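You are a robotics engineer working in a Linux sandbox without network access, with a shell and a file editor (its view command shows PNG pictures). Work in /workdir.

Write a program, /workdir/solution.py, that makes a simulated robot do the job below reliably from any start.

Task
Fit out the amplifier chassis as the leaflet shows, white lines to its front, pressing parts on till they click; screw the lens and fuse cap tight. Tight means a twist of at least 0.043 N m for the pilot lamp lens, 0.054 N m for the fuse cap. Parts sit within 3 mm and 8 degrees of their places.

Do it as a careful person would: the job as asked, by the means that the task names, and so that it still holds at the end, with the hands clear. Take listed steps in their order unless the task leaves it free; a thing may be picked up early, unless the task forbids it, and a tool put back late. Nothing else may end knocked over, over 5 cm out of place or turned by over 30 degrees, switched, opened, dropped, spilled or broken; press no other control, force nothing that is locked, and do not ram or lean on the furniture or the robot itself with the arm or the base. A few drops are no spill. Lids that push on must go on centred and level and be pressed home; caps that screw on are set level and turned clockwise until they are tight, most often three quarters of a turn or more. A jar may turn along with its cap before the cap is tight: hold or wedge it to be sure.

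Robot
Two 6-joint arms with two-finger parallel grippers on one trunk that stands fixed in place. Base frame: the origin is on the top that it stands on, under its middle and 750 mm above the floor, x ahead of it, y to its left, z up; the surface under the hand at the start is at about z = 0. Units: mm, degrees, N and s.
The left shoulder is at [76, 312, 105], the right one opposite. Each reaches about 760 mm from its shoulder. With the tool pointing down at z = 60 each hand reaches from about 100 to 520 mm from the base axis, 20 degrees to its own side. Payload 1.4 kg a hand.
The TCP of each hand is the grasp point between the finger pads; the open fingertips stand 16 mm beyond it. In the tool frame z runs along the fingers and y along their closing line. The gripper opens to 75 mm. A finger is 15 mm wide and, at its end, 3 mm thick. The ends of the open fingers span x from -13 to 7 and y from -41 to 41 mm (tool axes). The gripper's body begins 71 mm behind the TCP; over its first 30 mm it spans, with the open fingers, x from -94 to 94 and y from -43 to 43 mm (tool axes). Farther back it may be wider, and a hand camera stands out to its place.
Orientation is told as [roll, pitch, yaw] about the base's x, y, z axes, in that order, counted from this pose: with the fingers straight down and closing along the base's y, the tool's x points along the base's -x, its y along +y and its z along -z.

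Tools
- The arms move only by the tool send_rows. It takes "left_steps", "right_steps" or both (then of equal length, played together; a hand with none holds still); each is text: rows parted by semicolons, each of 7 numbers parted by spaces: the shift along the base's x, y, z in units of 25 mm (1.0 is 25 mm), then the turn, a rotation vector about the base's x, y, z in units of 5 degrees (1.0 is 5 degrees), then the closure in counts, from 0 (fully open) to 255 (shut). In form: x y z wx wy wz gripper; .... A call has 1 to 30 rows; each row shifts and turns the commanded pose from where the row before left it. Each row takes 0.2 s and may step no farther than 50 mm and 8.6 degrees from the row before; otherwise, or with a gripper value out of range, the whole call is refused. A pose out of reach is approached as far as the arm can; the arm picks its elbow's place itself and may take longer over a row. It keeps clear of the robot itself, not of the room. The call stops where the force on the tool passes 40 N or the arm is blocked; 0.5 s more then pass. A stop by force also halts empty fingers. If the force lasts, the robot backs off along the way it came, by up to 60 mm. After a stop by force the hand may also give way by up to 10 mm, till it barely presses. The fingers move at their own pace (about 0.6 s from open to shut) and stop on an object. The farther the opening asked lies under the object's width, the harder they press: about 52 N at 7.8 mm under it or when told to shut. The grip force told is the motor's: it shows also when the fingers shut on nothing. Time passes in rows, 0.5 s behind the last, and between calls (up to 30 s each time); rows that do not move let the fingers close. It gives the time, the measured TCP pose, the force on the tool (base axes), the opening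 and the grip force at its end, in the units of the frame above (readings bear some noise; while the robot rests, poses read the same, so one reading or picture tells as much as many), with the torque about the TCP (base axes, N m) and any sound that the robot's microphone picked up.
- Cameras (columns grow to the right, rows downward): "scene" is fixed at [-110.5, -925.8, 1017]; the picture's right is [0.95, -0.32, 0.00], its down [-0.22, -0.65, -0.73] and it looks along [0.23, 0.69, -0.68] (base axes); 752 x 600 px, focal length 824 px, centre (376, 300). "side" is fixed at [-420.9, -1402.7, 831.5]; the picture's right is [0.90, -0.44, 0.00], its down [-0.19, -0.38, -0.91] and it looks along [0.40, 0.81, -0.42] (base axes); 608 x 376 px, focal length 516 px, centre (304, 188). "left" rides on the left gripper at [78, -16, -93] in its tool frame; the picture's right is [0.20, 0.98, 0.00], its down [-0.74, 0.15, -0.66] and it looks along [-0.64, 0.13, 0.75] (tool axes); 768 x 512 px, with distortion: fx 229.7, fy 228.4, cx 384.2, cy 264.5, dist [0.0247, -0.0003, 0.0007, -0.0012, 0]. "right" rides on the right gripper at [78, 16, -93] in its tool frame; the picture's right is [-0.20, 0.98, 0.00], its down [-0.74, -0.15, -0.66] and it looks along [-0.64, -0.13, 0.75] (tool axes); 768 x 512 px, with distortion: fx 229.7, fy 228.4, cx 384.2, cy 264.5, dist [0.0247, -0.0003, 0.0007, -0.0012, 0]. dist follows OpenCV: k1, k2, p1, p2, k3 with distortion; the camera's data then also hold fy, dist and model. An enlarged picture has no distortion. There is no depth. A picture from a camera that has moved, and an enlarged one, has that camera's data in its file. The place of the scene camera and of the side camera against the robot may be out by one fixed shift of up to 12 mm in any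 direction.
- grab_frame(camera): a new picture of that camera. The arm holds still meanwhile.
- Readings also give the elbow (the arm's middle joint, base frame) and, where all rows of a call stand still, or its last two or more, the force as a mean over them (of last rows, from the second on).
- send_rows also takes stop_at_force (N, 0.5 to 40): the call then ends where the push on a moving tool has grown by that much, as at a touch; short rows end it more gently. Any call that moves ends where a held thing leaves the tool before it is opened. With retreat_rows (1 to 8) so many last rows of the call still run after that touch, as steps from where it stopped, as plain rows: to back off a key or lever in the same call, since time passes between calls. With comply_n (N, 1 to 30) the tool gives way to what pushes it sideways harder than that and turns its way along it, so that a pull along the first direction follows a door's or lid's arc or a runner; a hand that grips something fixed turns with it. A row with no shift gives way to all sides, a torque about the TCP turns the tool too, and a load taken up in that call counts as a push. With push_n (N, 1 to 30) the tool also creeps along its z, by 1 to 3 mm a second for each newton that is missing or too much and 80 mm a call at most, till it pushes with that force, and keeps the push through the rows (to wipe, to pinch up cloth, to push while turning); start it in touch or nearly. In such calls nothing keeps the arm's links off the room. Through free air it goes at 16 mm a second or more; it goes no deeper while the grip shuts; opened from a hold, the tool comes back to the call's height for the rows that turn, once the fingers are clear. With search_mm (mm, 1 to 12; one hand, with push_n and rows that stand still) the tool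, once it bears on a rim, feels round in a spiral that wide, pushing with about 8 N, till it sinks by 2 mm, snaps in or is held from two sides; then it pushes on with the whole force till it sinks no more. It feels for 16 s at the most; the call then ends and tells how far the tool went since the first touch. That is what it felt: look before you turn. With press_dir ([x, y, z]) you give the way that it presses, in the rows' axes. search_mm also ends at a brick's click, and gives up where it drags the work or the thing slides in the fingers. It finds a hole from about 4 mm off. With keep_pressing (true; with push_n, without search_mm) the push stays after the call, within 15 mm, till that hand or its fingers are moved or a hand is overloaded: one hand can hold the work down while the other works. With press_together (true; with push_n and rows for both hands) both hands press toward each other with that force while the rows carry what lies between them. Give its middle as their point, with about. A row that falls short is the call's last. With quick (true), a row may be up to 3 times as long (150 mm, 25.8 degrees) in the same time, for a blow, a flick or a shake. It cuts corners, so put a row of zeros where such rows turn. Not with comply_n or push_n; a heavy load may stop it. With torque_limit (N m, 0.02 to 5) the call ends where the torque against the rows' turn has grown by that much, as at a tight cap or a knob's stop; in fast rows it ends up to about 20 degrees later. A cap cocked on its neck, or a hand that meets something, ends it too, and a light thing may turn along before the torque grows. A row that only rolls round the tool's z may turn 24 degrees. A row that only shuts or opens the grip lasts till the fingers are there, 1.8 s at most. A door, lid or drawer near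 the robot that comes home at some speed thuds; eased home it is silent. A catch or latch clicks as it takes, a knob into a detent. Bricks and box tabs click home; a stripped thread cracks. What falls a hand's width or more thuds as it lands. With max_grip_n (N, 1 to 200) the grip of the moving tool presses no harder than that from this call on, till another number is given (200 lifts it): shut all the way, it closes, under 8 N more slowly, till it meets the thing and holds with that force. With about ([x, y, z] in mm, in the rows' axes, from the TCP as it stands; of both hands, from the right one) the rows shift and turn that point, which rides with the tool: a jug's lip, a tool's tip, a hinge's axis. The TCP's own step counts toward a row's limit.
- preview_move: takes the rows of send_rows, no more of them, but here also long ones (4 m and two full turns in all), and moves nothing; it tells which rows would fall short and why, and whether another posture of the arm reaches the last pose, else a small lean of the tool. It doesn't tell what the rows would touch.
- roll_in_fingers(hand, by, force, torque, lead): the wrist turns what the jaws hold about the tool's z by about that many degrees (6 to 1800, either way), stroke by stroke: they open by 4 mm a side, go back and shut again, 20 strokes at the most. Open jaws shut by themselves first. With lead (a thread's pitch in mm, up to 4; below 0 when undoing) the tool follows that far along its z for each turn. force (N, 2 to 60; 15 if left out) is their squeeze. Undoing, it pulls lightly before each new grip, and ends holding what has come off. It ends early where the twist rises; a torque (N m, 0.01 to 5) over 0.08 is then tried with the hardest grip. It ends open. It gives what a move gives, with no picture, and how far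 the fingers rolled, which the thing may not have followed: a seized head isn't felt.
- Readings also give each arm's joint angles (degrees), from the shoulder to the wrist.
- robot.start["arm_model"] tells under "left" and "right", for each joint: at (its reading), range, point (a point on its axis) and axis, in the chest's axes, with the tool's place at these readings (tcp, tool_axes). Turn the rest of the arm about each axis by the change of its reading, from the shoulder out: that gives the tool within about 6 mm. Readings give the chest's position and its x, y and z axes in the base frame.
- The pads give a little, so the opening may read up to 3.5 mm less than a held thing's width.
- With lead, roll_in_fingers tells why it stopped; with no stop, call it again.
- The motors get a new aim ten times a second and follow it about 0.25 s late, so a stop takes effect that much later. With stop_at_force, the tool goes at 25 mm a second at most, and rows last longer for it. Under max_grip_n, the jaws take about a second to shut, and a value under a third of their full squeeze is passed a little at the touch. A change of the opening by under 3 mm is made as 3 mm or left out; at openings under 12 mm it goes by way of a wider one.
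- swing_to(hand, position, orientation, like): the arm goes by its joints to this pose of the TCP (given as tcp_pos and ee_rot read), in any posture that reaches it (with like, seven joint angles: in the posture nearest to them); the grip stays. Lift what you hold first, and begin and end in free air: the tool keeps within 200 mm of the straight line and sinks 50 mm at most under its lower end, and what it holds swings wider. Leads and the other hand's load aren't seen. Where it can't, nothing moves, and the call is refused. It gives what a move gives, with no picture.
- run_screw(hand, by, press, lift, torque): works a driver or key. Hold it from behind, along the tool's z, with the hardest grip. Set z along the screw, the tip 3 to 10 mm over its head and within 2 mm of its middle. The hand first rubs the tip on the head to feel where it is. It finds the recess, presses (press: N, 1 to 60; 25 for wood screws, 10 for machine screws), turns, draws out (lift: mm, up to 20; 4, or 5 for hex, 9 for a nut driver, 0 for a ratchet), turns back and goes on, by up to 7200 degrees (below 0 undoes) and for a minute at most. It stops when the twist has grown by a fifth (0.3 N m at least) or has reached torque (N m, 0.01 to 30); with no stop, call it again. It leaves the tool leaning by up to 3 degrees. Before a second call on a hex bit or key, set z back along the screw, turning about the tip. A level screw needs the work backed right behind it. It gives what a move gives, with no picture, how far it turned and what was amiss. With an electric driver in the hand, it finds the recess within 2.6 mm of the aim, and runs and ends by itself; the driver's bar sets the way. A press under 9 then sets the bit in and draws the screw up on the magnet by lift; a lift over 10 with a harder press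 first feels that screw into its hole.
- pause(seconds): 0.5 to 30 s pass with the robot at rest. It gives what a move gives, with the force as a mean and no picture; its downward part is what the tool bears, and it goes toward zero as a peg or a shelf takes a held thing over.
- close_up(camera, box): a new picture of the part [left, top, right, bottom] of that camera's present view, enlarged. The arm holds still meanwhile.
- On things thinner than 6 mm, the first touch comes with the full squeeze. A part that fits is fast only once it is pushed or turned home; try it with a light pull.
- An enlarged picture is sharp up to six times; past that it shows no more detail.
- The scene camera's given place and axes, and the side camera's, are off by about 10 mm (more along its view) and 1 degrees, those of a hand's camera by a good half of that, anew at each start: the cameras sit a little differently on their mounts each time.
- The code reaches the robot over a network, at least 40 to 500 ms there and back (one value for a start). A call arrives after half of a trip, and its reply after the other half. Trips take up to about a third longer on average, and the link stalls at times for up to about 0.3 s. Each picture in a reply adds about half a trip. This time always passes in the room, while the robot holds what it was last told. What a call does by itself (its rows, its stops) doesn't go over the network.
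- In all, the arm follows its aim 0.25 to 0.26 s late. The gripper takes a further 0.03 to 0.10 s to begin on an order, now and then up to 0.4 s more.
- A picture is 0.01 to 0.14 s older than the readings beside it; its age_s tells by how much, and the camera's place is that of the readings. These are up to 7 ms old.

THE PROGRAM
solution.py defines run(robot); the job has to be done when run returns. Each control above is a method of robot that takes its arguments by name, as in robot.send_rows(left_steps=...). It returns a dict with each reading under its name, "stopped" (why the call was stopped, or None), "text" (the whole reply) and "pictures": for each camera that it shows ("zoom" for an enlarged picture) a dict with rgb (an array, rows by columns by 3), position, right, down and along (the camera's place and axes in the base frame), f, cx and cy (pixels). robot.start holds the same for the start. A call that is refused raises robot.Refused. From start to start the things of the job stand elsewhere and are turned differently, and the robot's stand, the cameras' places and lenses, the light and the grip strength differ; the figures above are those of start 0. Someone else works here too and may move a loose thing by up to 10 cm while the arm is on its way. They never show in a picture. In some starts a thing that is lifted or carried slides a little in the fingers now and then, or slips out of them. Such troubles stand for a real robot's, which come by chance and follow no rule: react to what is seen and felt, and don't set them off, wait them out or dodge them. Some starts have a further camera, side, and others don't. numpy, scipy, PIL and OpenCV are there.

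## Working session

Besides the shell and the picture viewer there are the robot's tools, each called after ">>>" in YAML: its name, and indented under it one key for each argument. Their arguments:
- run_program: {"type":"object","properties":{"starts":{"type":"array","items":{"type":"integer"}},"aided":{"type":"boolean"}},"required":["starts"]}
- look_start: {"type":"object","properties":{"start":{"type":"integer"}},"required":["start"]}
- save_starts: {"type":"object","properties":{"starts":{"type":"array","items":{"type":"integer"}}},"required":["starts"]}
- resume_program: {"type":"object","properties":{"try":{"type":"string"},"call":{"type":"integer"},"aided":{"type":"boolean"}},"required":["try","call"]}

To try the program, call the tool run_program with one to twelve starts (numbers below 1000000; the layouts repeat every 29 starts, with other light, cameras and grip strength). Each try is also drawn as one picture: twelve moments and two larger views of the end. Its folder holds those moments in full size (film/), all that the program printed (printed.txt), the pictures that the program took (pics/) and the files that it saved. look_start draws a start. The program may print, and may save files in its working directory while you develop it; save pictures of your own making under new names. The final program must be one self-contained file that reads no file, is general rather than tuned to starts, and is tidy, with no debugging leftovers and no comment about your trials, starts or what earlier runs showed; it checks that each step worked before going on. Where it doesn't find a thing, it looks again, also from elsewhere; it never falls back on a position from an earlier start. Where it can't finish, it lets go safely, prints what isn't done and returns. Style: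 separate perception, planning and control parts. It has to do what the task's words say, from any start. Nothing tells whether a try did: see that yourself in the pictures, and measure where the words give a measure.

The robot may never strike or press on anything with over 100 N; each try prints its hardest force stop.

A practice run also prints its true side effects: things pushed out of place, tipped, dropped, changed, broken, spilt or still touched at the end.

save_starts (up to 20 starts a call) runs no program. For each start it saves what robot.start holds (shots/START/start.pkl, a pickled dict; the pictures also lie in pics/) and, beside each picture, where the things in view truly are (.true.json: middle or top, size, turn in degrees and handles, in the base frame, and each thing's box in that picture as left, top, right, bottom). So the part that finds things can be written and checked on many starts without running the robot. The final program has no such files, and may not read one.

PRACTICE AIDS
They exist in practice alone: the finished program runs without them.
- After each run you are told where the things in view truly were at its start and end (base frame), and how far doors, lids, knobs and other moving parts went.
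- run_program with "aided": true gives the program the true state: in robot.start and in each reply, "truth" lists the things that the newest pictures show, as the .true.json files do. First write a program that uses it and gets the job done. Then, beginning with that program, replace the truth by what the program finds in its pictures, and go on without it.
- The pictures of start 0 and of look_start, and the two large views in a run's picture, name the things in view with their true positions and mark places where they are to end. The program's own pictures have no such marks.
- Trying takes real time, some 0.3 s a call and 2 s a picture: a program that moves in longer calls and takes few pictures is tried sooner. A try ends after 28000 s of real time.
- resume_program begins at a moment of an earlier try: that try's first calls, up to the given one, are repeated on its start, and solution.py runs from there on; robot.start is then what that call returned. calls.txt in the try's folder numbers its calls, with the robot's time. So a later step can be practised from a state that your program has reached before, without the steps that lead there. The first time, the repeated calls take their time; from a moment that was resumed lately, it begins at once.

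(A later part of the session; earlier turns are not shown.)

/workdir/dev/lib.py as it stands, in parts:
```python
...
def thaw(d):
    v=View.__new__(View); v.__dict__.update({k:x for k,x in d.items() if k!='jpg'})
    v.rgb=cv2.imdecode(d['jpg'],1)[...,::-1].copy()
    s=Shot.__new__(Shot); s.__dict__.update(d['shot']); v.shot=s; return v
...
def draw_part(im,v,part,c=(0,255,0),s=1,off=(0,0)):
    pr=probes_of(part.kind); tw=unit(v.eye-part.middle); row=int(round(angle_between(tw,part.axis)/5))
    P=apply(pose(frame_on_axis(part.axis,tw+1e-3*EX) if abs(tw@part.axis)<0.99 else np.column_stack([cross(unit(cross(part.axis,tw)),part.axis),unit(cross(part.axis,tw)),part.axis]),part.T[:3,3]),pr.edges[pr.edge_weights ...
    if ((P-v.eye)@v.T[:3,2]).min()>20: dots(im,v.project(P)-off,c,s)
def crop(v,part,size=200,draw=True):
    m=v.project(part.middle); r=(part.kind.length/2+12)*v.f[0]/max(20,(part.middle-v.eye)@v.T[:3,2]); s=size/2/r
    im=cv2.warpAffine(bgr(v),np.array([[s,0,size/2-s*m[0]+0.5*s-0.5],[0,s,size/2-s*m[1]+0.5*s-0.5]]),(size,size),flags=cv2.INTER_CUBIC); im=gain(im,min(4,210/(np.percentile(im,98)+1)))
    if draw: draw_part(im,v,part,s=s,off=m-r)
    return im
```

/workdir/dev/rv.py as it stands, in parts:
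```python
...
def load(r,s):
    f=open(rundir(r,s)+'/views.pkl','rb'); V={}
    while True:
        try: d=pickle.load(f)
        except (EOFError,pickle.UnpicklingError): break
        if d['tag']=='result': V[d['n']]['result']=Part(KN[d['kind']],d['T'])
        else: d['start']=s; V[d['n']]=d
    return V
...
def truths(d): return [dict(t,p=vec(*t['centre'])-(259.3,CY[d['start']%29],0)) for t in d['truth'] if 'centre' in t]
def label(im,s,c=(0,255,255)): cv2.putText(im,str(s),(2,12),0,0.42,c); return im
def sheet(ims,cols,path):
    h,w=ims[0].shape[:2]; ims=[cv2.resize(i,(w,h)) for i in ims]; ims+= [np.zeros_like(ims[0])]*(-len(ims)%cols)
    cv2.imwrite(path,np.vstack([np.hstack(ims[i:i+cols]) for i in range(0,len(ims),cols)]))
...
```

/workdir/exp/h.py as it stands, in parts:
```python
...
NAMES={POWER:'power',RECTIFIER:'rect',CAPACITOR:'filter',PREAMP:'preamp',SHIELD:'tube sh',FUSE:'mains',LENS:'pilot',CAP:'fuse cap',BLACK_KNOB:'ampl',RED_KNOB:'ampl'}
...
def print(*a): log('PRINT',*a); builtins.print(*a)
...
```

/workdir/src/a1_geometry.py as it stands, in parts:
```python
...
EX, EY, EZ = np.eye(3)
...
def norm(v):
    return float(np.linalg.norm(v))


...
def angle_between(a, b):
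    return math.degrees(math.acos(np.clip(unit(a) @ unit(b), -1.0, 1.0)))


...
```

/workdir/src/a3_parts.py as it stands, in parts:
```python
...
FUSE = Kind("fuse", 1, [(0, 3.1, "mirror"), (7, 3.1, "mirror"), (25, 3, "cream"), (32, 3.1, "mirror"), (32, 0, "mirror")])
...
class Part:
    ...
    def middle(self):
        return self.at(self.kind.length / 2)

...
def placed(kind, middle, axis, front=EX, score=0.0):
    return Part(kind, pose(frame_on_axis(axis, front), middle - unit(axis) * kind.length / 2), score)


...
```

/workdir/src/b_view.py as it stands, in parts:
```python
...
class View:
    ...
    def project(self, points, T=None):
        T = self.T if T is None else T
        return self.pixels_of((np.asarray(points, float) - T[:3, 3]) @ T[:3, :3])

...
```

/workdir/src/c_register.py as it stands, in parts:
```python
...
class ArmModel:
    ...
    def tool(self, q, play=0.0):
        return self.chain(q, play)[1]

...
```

```bash
cd /workdir; awk '/SEAT fuse holder fuse cpu/{f=1} f' runs/027_start153/log.txt | grep -v "joints allow" | cut -c1-165 | head -70;  awk '/SEAT fuse holder fuse cpu/{f=1} f' runs/027_start157/log.txt | grep -v "joints allow" | cut -c1-165 | head -30
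```

```text
 534   940 SEAT fuse holder fuse cpu 93 mem 310 real 2043
 534   940  TAKE left SEAT c6.7 [-42. 246.8 24.8] t0 lean0 h36 gap6 tool0>0 to [-59. -160. 61.] t0
 537   947   again #72 cam0.5 True moved 0.3 like 0.48 fuse [-41.9 247. 24.6] t0.0 | err [ 0.4 0. -0.4] t0
 541   953   grip moved [0.1 0.2 -0.1] foot[-41.9 247. 8.6] t0.0 F[0.6 -0.4 -0.1] Mz-0.02 gap5.0 g54 aim[-0.3 0. 0.2]
 542   955   taken True foot[-42.5 246.8 31. ] t0.2 F[-0.2 -0.1 -0.7] Mz-0.02 gap5.0 g54 aim[0.7 -0.2 2.6]
 545   961   inhand #73 cam0.2  by [0.3 0.5 0.1] like 0.27 fuse [ -58.7 -158.5 105.7] t0.6 | err [-0.4 -0.5 -0.3] t1
 548   966     glide 1 foot[-60. -160.9 78. ] t0.6 F[0.4 -1. 5.5] Mz0.01 gap5.0 g54 aim[0.7 0.7 -6. ]
 549   972     glide 26 foot[-59.6 -160.9 78. ] t0.8 F[-0.2 -0.4 6.1] Mz-0.01 gap5.0 g54 aim[0.3 0.6 -7. ]
 550   978     glide 26 foot[-59.9 -161.3 77.9] t0.9 F[0.9 -0.1 5.8] Mz-0.02 gap5.0 g54 aim[0.6 1. -6.9]
 551   984     glide 26 foot[-60.1 -162.6 77.9] t1.4 F[0.2 0.5 5.3] Mz-0.02 gap5.0 g54 aim[0.9 1.8 -7. ]
 552   990     glide 26 foot[-59. -164.2 78.1] t1.3 F[-0.1 -1.2 4.4] Mz-0.01 gap5.0 g54 aim[0. 3.5 -7.1]
 553   996     glide 26 foot[-59.8 -163.2 78. ] t1.2 F[0.3 0.2 4. ] Mz-0.01 gap5.0 g54 aim[0.9 2.6 -7. ]
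 554  1002     glide 26 foot[-59.4 -162.7 78.2] t1.1 F[0. -0.5 5.6] Mz0.00 gap5.0 g54 aim[-0. 2. -7.2]
 554  1002   slip_past False
 555  1005     glide 1 foot[-60.2 -160.6 83. ] t0.8 F[-1.1 -0.1 -0.9] Mz-0.02 gap5.0 g54 aim[0.4 0.4 3.2]
 555  1005   is_stuck False
 559  1007   inhand #74 cam0.2  by [0.6 0.4 0.1] like 0.21 fuse [ -57.9 -158.8 101.6] t0.3 | err [ 0.4 0.2 -0.4] t1
 564  1014     glide 1 foot[-59. -161.2 78.6] t0.8 F[0.9 -0.1 2.3] Mz0.02 gap5.0 g54 aim[0.2 0.9 -6.6]
 565  1020     glide 26 foot[-59.7 -162. 78.5] t0.7 F[0. -1.2 3.8] Mz0.02 gap5.0 g54 aim[0.9 1.7 -6.9]
 566  1026     glide 26 foot[-57.7 -162.3 78.4] t1.1 F[0.9 -1.6 3.5] Mz-0.03 gap5.0 g54 aim[-1.3 1.7 -6.9]
 567  1032     glide 26 foot[-57.6 -164.3 78.8] t1.5 F[1.3 -1.3 4.1] Mz-0.02 gap5.0 g54 aim[-0.7 3.6 -7.2]
 568  1038     glide 26 foot[-58.8 -163.1 78.6] t1.3 F[0.4 -1.3 3.8] Mz-0.02 gap5.0 g54 aim[-0. 2.3 -7. ]
 569  1045     glide 26 foot[-58.3 -163.1 78.6] t1.3 F[1.5 -0.1 2.5] Mz0.03 gap5.0 g54 aim[0.1 2.6 -7. ]
 570  1051     glide 26 foot[-59.8 -161.2 78.4] t0.9 F[1.3 -1.6 3.6] Mz0.01 gap5.0 g54 aim[1.2 0.8 -6.8]
 570  1051   slip_past False
 571  1053     glide 1 foot[-60.2 -159.5 88.6] t0.5 F[-0.9 1.4 -0.5] Mz-0.01 gap5.0 g54 aim[1.1 -0.8 -2.2]
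 571  1053   is_stuck False
 572  1054 PRINT fuse: the fuse does not go onto the fuse holder
 573  1055    get_clear left [0.9 -0.2 10.5]
 575  1055   inhand #75 cam0.4  by [-0.9 -0.7 -0.4] like 0.33 fuse [ -60.5 -160.2 114.7] t0.6 | err [-0.2 -0.2 -0.3] t1
 578  1060   inhand #76 cam0.5  by [0.1 0.4 0.1] like 0.28 fuse [-108.8 -229.1 41.2] t0.2 | err [ 0.5 -1.1 -0.8] t0
 579  1063     glide 1 foot[-109.9 -230.2 9.9] t0.3 F[-0.1 2.6 -0.5] Mz0.00 gap5.0 g54 aim[0.1 0.5 -0.9]
 580  1064     glide 1 foot[-110.2 -231.3 8.4] t0.2 F[-0.3 1. 2.5] Mz0.01 gap5.0 g54 aim[0.2 1.4 -3.4]
 581  1065     glide 1 foot[-110.2 -231.1 8.7] t0.2 F[0.2 0.1 -0.5] Mz0.02 gap5.0 g54 aim[0.2 1.2 -0.6]
 581  1065   touch_down None
 583  1067   release foot[-110.2 -231.1 8.7] t0.2 F[0.2 0.1 -0.5] Mz0.02 gap5.0 g54 aim[0.2 1.2 -0.6] moved [-0.3 1. -2.3]
 585  1070    get_clear right [-0.4 -0.1 0.8]
 585  1070  TAKE right SEAT c6.4 [-110.2 -231.1 24.7] t0 lean0 h38 gap6 tool0>0 to [-59. -160. 61.] t0
 590  1086   again #77 cam0.4 True moved 1.1 like 0.48 fuse [-110.9 -230.3 25. ] t180.0 | err [ 0.4 0.7 -0. ] t0
 590  1086   taken False 
 590  1086 PRINT fuse: no way is found to take a fuse
 591  1095    get_clear left [-0.3 -0.1 -0.2]
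 592  1097    get_clear right [-0.4 -0.8 7.5]
 592  1097 PRINT fuse: no way is found to take a fuse
 593  1104    get_clear left [-0.8 1.1 0.1]
 594  1106    get_clear right [-0.4 -0.1 5.8]
 594  1106 PRINT fuse: no way is found to take a fuse
 595  1113    get_clear left [0. 0. 0.]
 596  1114    get_clear right [-0. 0.2 0.1]
 596  1114 PRINT fuse: no way is found to take a fuse
 597  1122    get_clear left [0. 0. 0.]
 598  1124    get_clear right [0. 0.2 0.2]
 598  1124 PRINT fuse: no way is found to take a fuse
 599  1131    get_clear left [-0.1 -0.1 0.2]
 600  1133    get_clear right [0.1 0. 0.1]
 600  1133 PRINT fuse: no way is found to take a fuse
 601  1140    get_clear left [-0.1 -0.1 -0. ]
 602  1142    get_clear right [-0. 0.1 0.1]
 602  1142 PRINT fuse: no way is found to take a fuse
 603  1149    get_clear left [-0.1 -0.1 -0.1]
 604  1151    get_clear right [-0. 0.1 -0. ]
 604  1151 PRINT fuse: no way is found to take a fuse
 605  1159    get_clear left [0. 0. 0.]
 606  1161    get_clear right [0.4 -0.4 0.1]
 606  1161 PRINT fuse: no way is found to take a fuse
 607  1168    get_clear left [-0.1 -0. -0. ]
 608  1170    get_clear right [-0.4 0. -0.1]
 608  1170 PRINT fuse: no way is found to take a fuse
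 609  1177    get_clear left [-0. -0.1 0. ]
 610  1179    get_clear right [-0.1 -0.1 0.1]
 541   812 SEAT fuse holder fuse cpu 98 mem 325 real 1945
 541   812  TAKE left SEAT c6.2 [-41.9 247. 24.8] t0 lean0 h36 gap6 tool0>0 to [-59. -160. 61.] t0
 544   818   again #73 cam0.5 True moved 0.1 like 0.39 fuse [-41.8 247.1 24.8] t0.0 | err [ 0.5 0.1 -0.2] t0
 548   822   grip moved [-0.2 -0.4 -0.2] foot[-41.8 247.1 8.8] t0.0 F[0.5 -0.6 0. ] Mz-0.01 gap4.9 g51 aim[-0.7 0.6 -0.4]
 549   824   taken True foot[-41.7 246.5 32.3] t0.3 F[-0.4 0.1 -0.8] Mz-0.04 gap4.9 g51 aim[-0.3 -0. 1.5]
 553   833   inhand #74 cam0.4  by [0.7 1. -0.8] like 0.16 fuse [ -57.2 -160.1 103.2] t0.6 | err [ 0.1 -1.1 -0.8] t1
 555   835     glide 1 foot[-60.1 -161.1 72.5] t0.2 F[1.1 -1.5 1. ] Mz-0.01 gap4.9 g51 aim[1. 1.1 -0.4]
 555   835   slip_past True
 556   836     glide 1 foot[-59.3 -160.7 61.7] t0.2 F[-0.4 0.1 0.4] Mz0.00 gap4.9 g51 aim[0.2 0.8 -0.7]
 557   838     glide 1 foot[-59.3 -160.1 57.7] t0.2 F[0.5 0.1 0.3] Mz-0.04 gap4.9 g51 aim[0.1 0.2 -0.7]
 558   838     glide 1 foot[-59.3 -160.1 57.7] t0.2 F[0. -0.1 0.8] Mz0.02 gap4.9 g51 aim[0.2 0.2 -0.3]
 558   838   touch_down None
 559   839   release foot[-59.3 -160.1 57.7] t0.2 F[0. -0.1 0.8] Mz0.02 gap4.9 g51 aim[0.2 0.2 -0.3] moved [-0.1 -0.1 -0.2]
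 562   841   onseat #75 cam0.3 False like 0.23 fuse [ -59. -160. 77.] t0.0 | err [0.3 0. 2. ] t0
 565   845   onseat #76 cam0.5 False like -0.08 fuse [ -59. -160. 77.] t0.0 | err [0.3 0. 2. ] t0
 568   847   onseat #77 cam0.6 False like 0.16 fuse [ -59. -160. 77.] t0.0 | err [0.3 0. 2. ] t0
 571   852   onseat #78 cam1.0 False like 0.17 fuse [ -59. -160. 77.] t0.0 | err [0.3 0. 2. ] t0
 571   852  SEARCH fuse [-59. -160. 77.]
 574   854  searched True ['fuse [ 14.7 -203.7 12.3] t90.0']
 574   854 PRINT fuse: no way is found to take a fuse
 575   862    get_clear left [0.4 0.7 -0.8]
 576   863    get_clear right [0.2 0.2 1.1]
 576   863 PRINT fuse: no way is found to take a fuse
 577   870    get_clear left [-0.1 0.1 -0.1]
 578   872    get_clear right [0.4 0. -0.1]
 578   872 PRINT fuse: no way is found to take a fuse
 579   878    get_clear left [-0. 0. -0.]
 580   880    get_clear right [0.1 -0. 0.3]
 580   880 PRINT fuse: no way is found to take a fuse
 581   887    get_clear left [0.2 -0.1 -0.3]
```

```bash
cd /workdir; cat > dev/t48.py <<'E'
exec(open('/workdir/dev/rv.py').read())
ims=[]
for s in (153,157,164):
    V=load(27,s)
    for n,d in V.items():
        r=d.get('result')
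        if r is not None and r.kind is FUSE and r.middle[2]>40:
            v=thaw(d); t=[t for t in truths(d) if t['name']=='mains fuse']
            print(s,n,r.middle,t and r.middle-t[0]['p'],t and t[0]['tilt'])
            ims.append(label(crop(v,r,300,False),f'{s} #{n}'))
sheet(ims[:15],5,'v/a.png')
E
timeout 550 python3 dev/t48.py
```

```text
153 73 [ -58.71 -158.48  105.72] [-0.41 -0.48 -0.28] 1
153 74 [ -57.86 -158.77  101.64] [ 0.44  0.23 -0.36] 1
153 75 [ -60.49 -160.16  114.71] [-0.19 -0.16 -0.29] 1
153 76 [-108.79 -229.09   41.19] [ 0.51 -1.09 -0.81] 0
157 74 [ -57.18 -160.11  103.18] [ 0.12 -1.11 -0.82] 1
157 75 [ -59. -160.   77.] [0.3 0.  2. ] 0
157 76 [ -59. -160.   77.] [0.3 0.  2. ] 0
157 77 [ -59. -160.   77.] [0.3 0.  2. ] 0
157 78 [ -59. -160.   77.] [0.3 0.  2. ] 0
164 82 [ -58.52 -157.47  103.35] [-0.22 -0.47 -0.65] 1
164 83 [ -59. -160.   77.] [0.3 0.  2. ] 0
```

View /workdir/v/a.png

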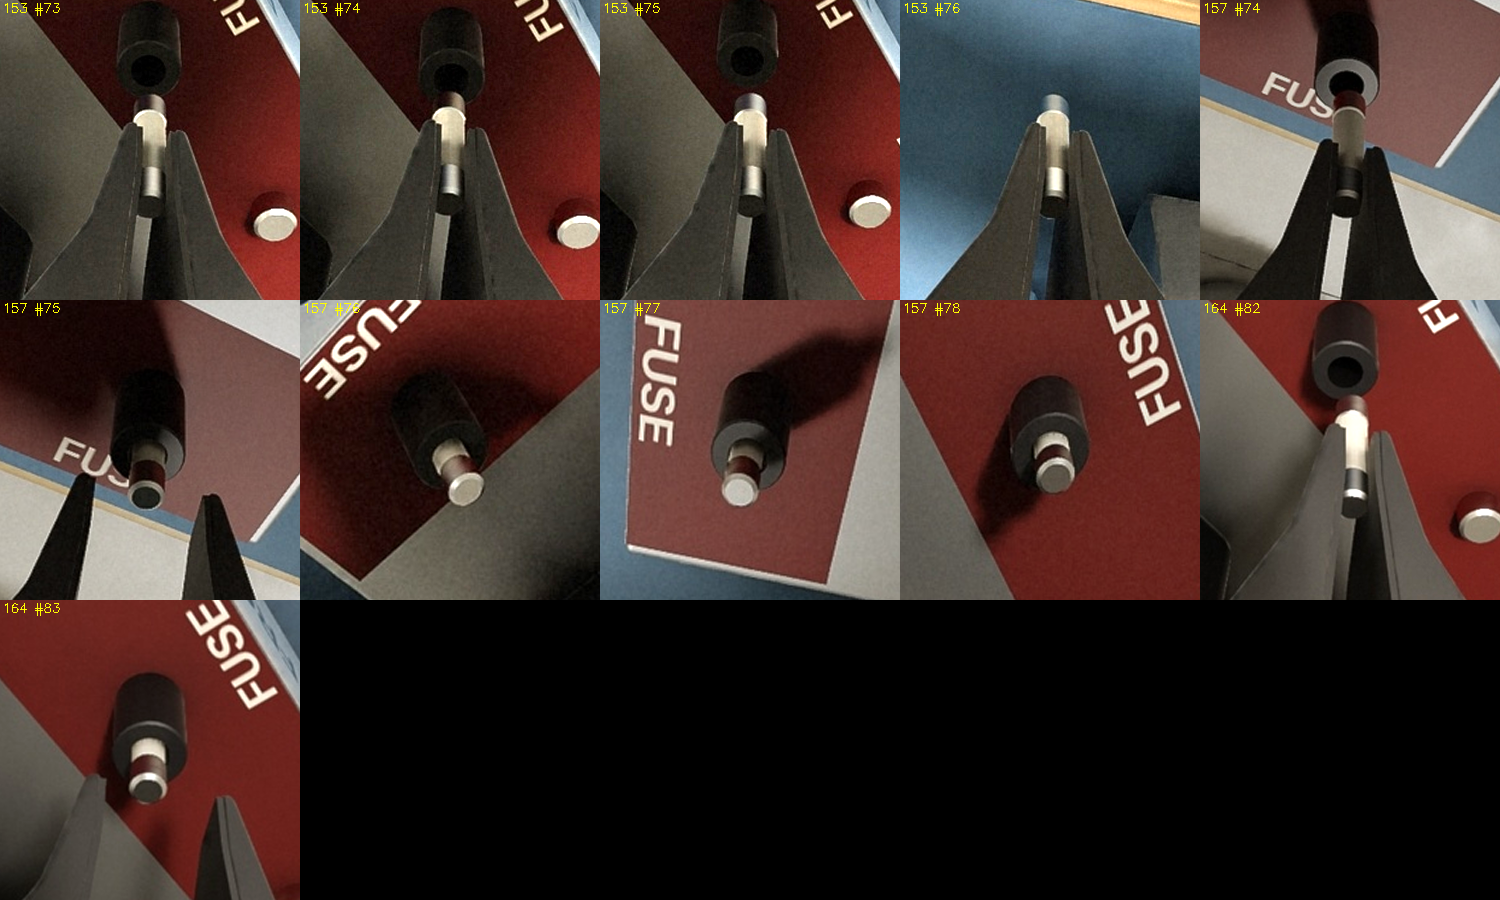

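```bash
cd /workdir; cat > dev/t49.py <<'E'
exec(open('/workdir/dev/rv.py').read())
ims=[]
for s,n in [(148,70),(149,30),(149,42),(149,67),(155,32),(155,61),(156,34),(156,54),(156,75),(156,78),(159,38),(159,47),(159,69),(159,87),(159,94),(163,45),(164,31),(164,36),(164,66),(164,77),(165,47),(165,59),(147,67),(155,85)]:
    d=load(27,s)[n]; r=d['result']; v=thaw(d)
    t=min([t for t in truths(d) if t['name'].startswith(NAMES[r.kind])],key=lambda t:norm(t['p']-r.middle))
    q=placed(r.kind,t['p'],EZ if t['tilt']<30 else r.axis)
    size=256; m=v.project(q.middle); rr=(q.kind.length/2+12)*v.f[0]/max(20,(q.middle-v.eye)@v.T[:3,2]); k=size/2/rr
    im=crop(v,q,size,True); draw_part(im,v,r,(0,0,255),k,m-rr)
    ims.append(label(im,f'{s} #{n} t{t["tilt"]} est{r.tilt:.0f} lean{angle_between(v.tool[:3,2],-r.axis):.0f}'))
sheet(ims,6,'v/a.png')
E
timeout 550 python3 dev/t49.py
```

```text
(no output)
```

View /workdir/v/a.png

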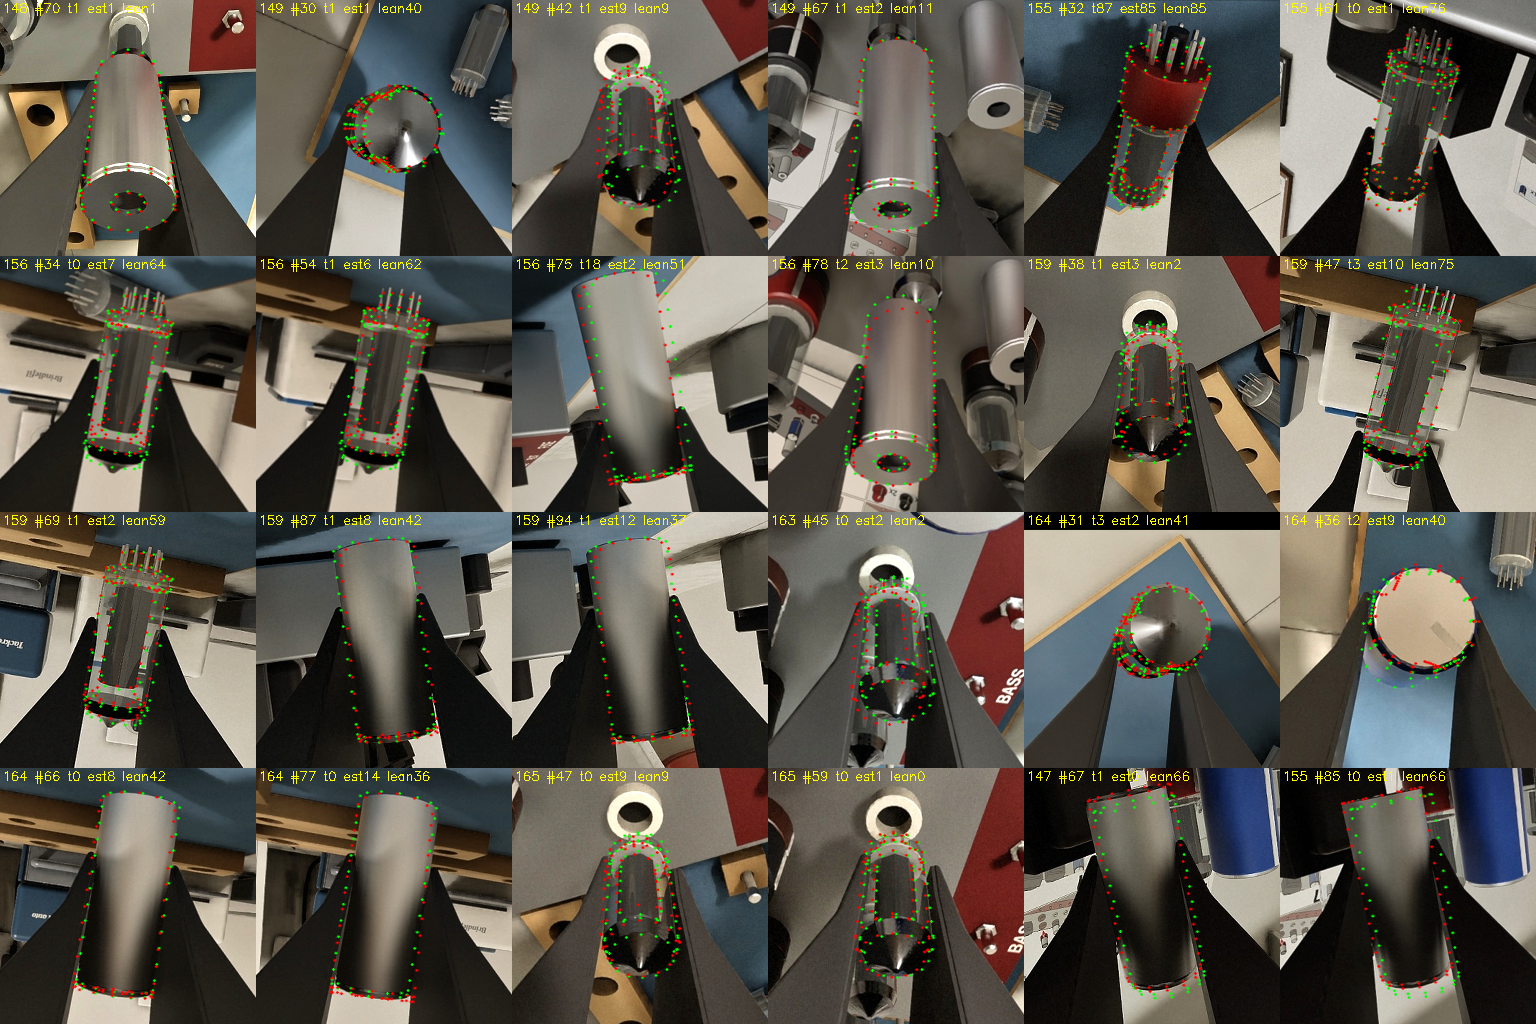

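```bash
cd /workdir; ls; wc -l src/*.py exp/*.py; mkdir -p bak/src_6 && cp src/*.py bak/src_6/; df -h . | tail -1
```

```text
b.sh
bak
dev
exp
l.sh
pics
runs
shots
solution.py
src
start0
v
   210 src/a1_geometry.py
   153 src/a2_bench.py
   136 src/a3_parts.py
    72 src/b_view.py
   387 src/c_register.py
   200 src/d_scan.py
   267 src/e_find.py
   188 src/f_paths.py
   282 src/g_moves.py
   206 src/h_arm.py
   209 src/i_cell.py
   345 src/j_job.py
    57 exp/base0.py
    14 exp/base1.py
    52 exp/base2.py
    22 exp/e1.py
    10 exp/e10.py
    37 exp/e11.py
    21 exp/e12.py
    26 exp/e13.py
    53 exp/e14.py
    44 exp/e2.py
    31 exp/e3.py
    40 exp/e4.py
     5 exp/e5.py
    23 exp/e6.py
    19 exp/e7.py
    30 exp/e8.py
    27 exp/e9.py
   145 exp/h.py
   103 exp/prim.py
     1 exp/x1.py
    11 exp/x2.py
     1 exp/x3.py
  3427 total
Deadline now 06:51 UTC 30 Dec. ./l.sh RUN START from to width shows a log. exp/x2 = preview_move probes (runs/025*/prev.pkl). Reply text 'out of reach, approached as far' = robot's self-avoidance
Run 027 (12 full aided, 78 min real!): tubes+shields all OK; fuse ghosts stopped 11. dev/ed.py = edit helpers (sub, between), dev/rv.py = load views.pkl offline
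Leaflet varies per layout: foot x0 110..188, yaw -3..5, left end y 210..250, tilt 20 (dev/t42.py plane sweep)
/dev/vda        252G  3.4G   78G   5% /
```

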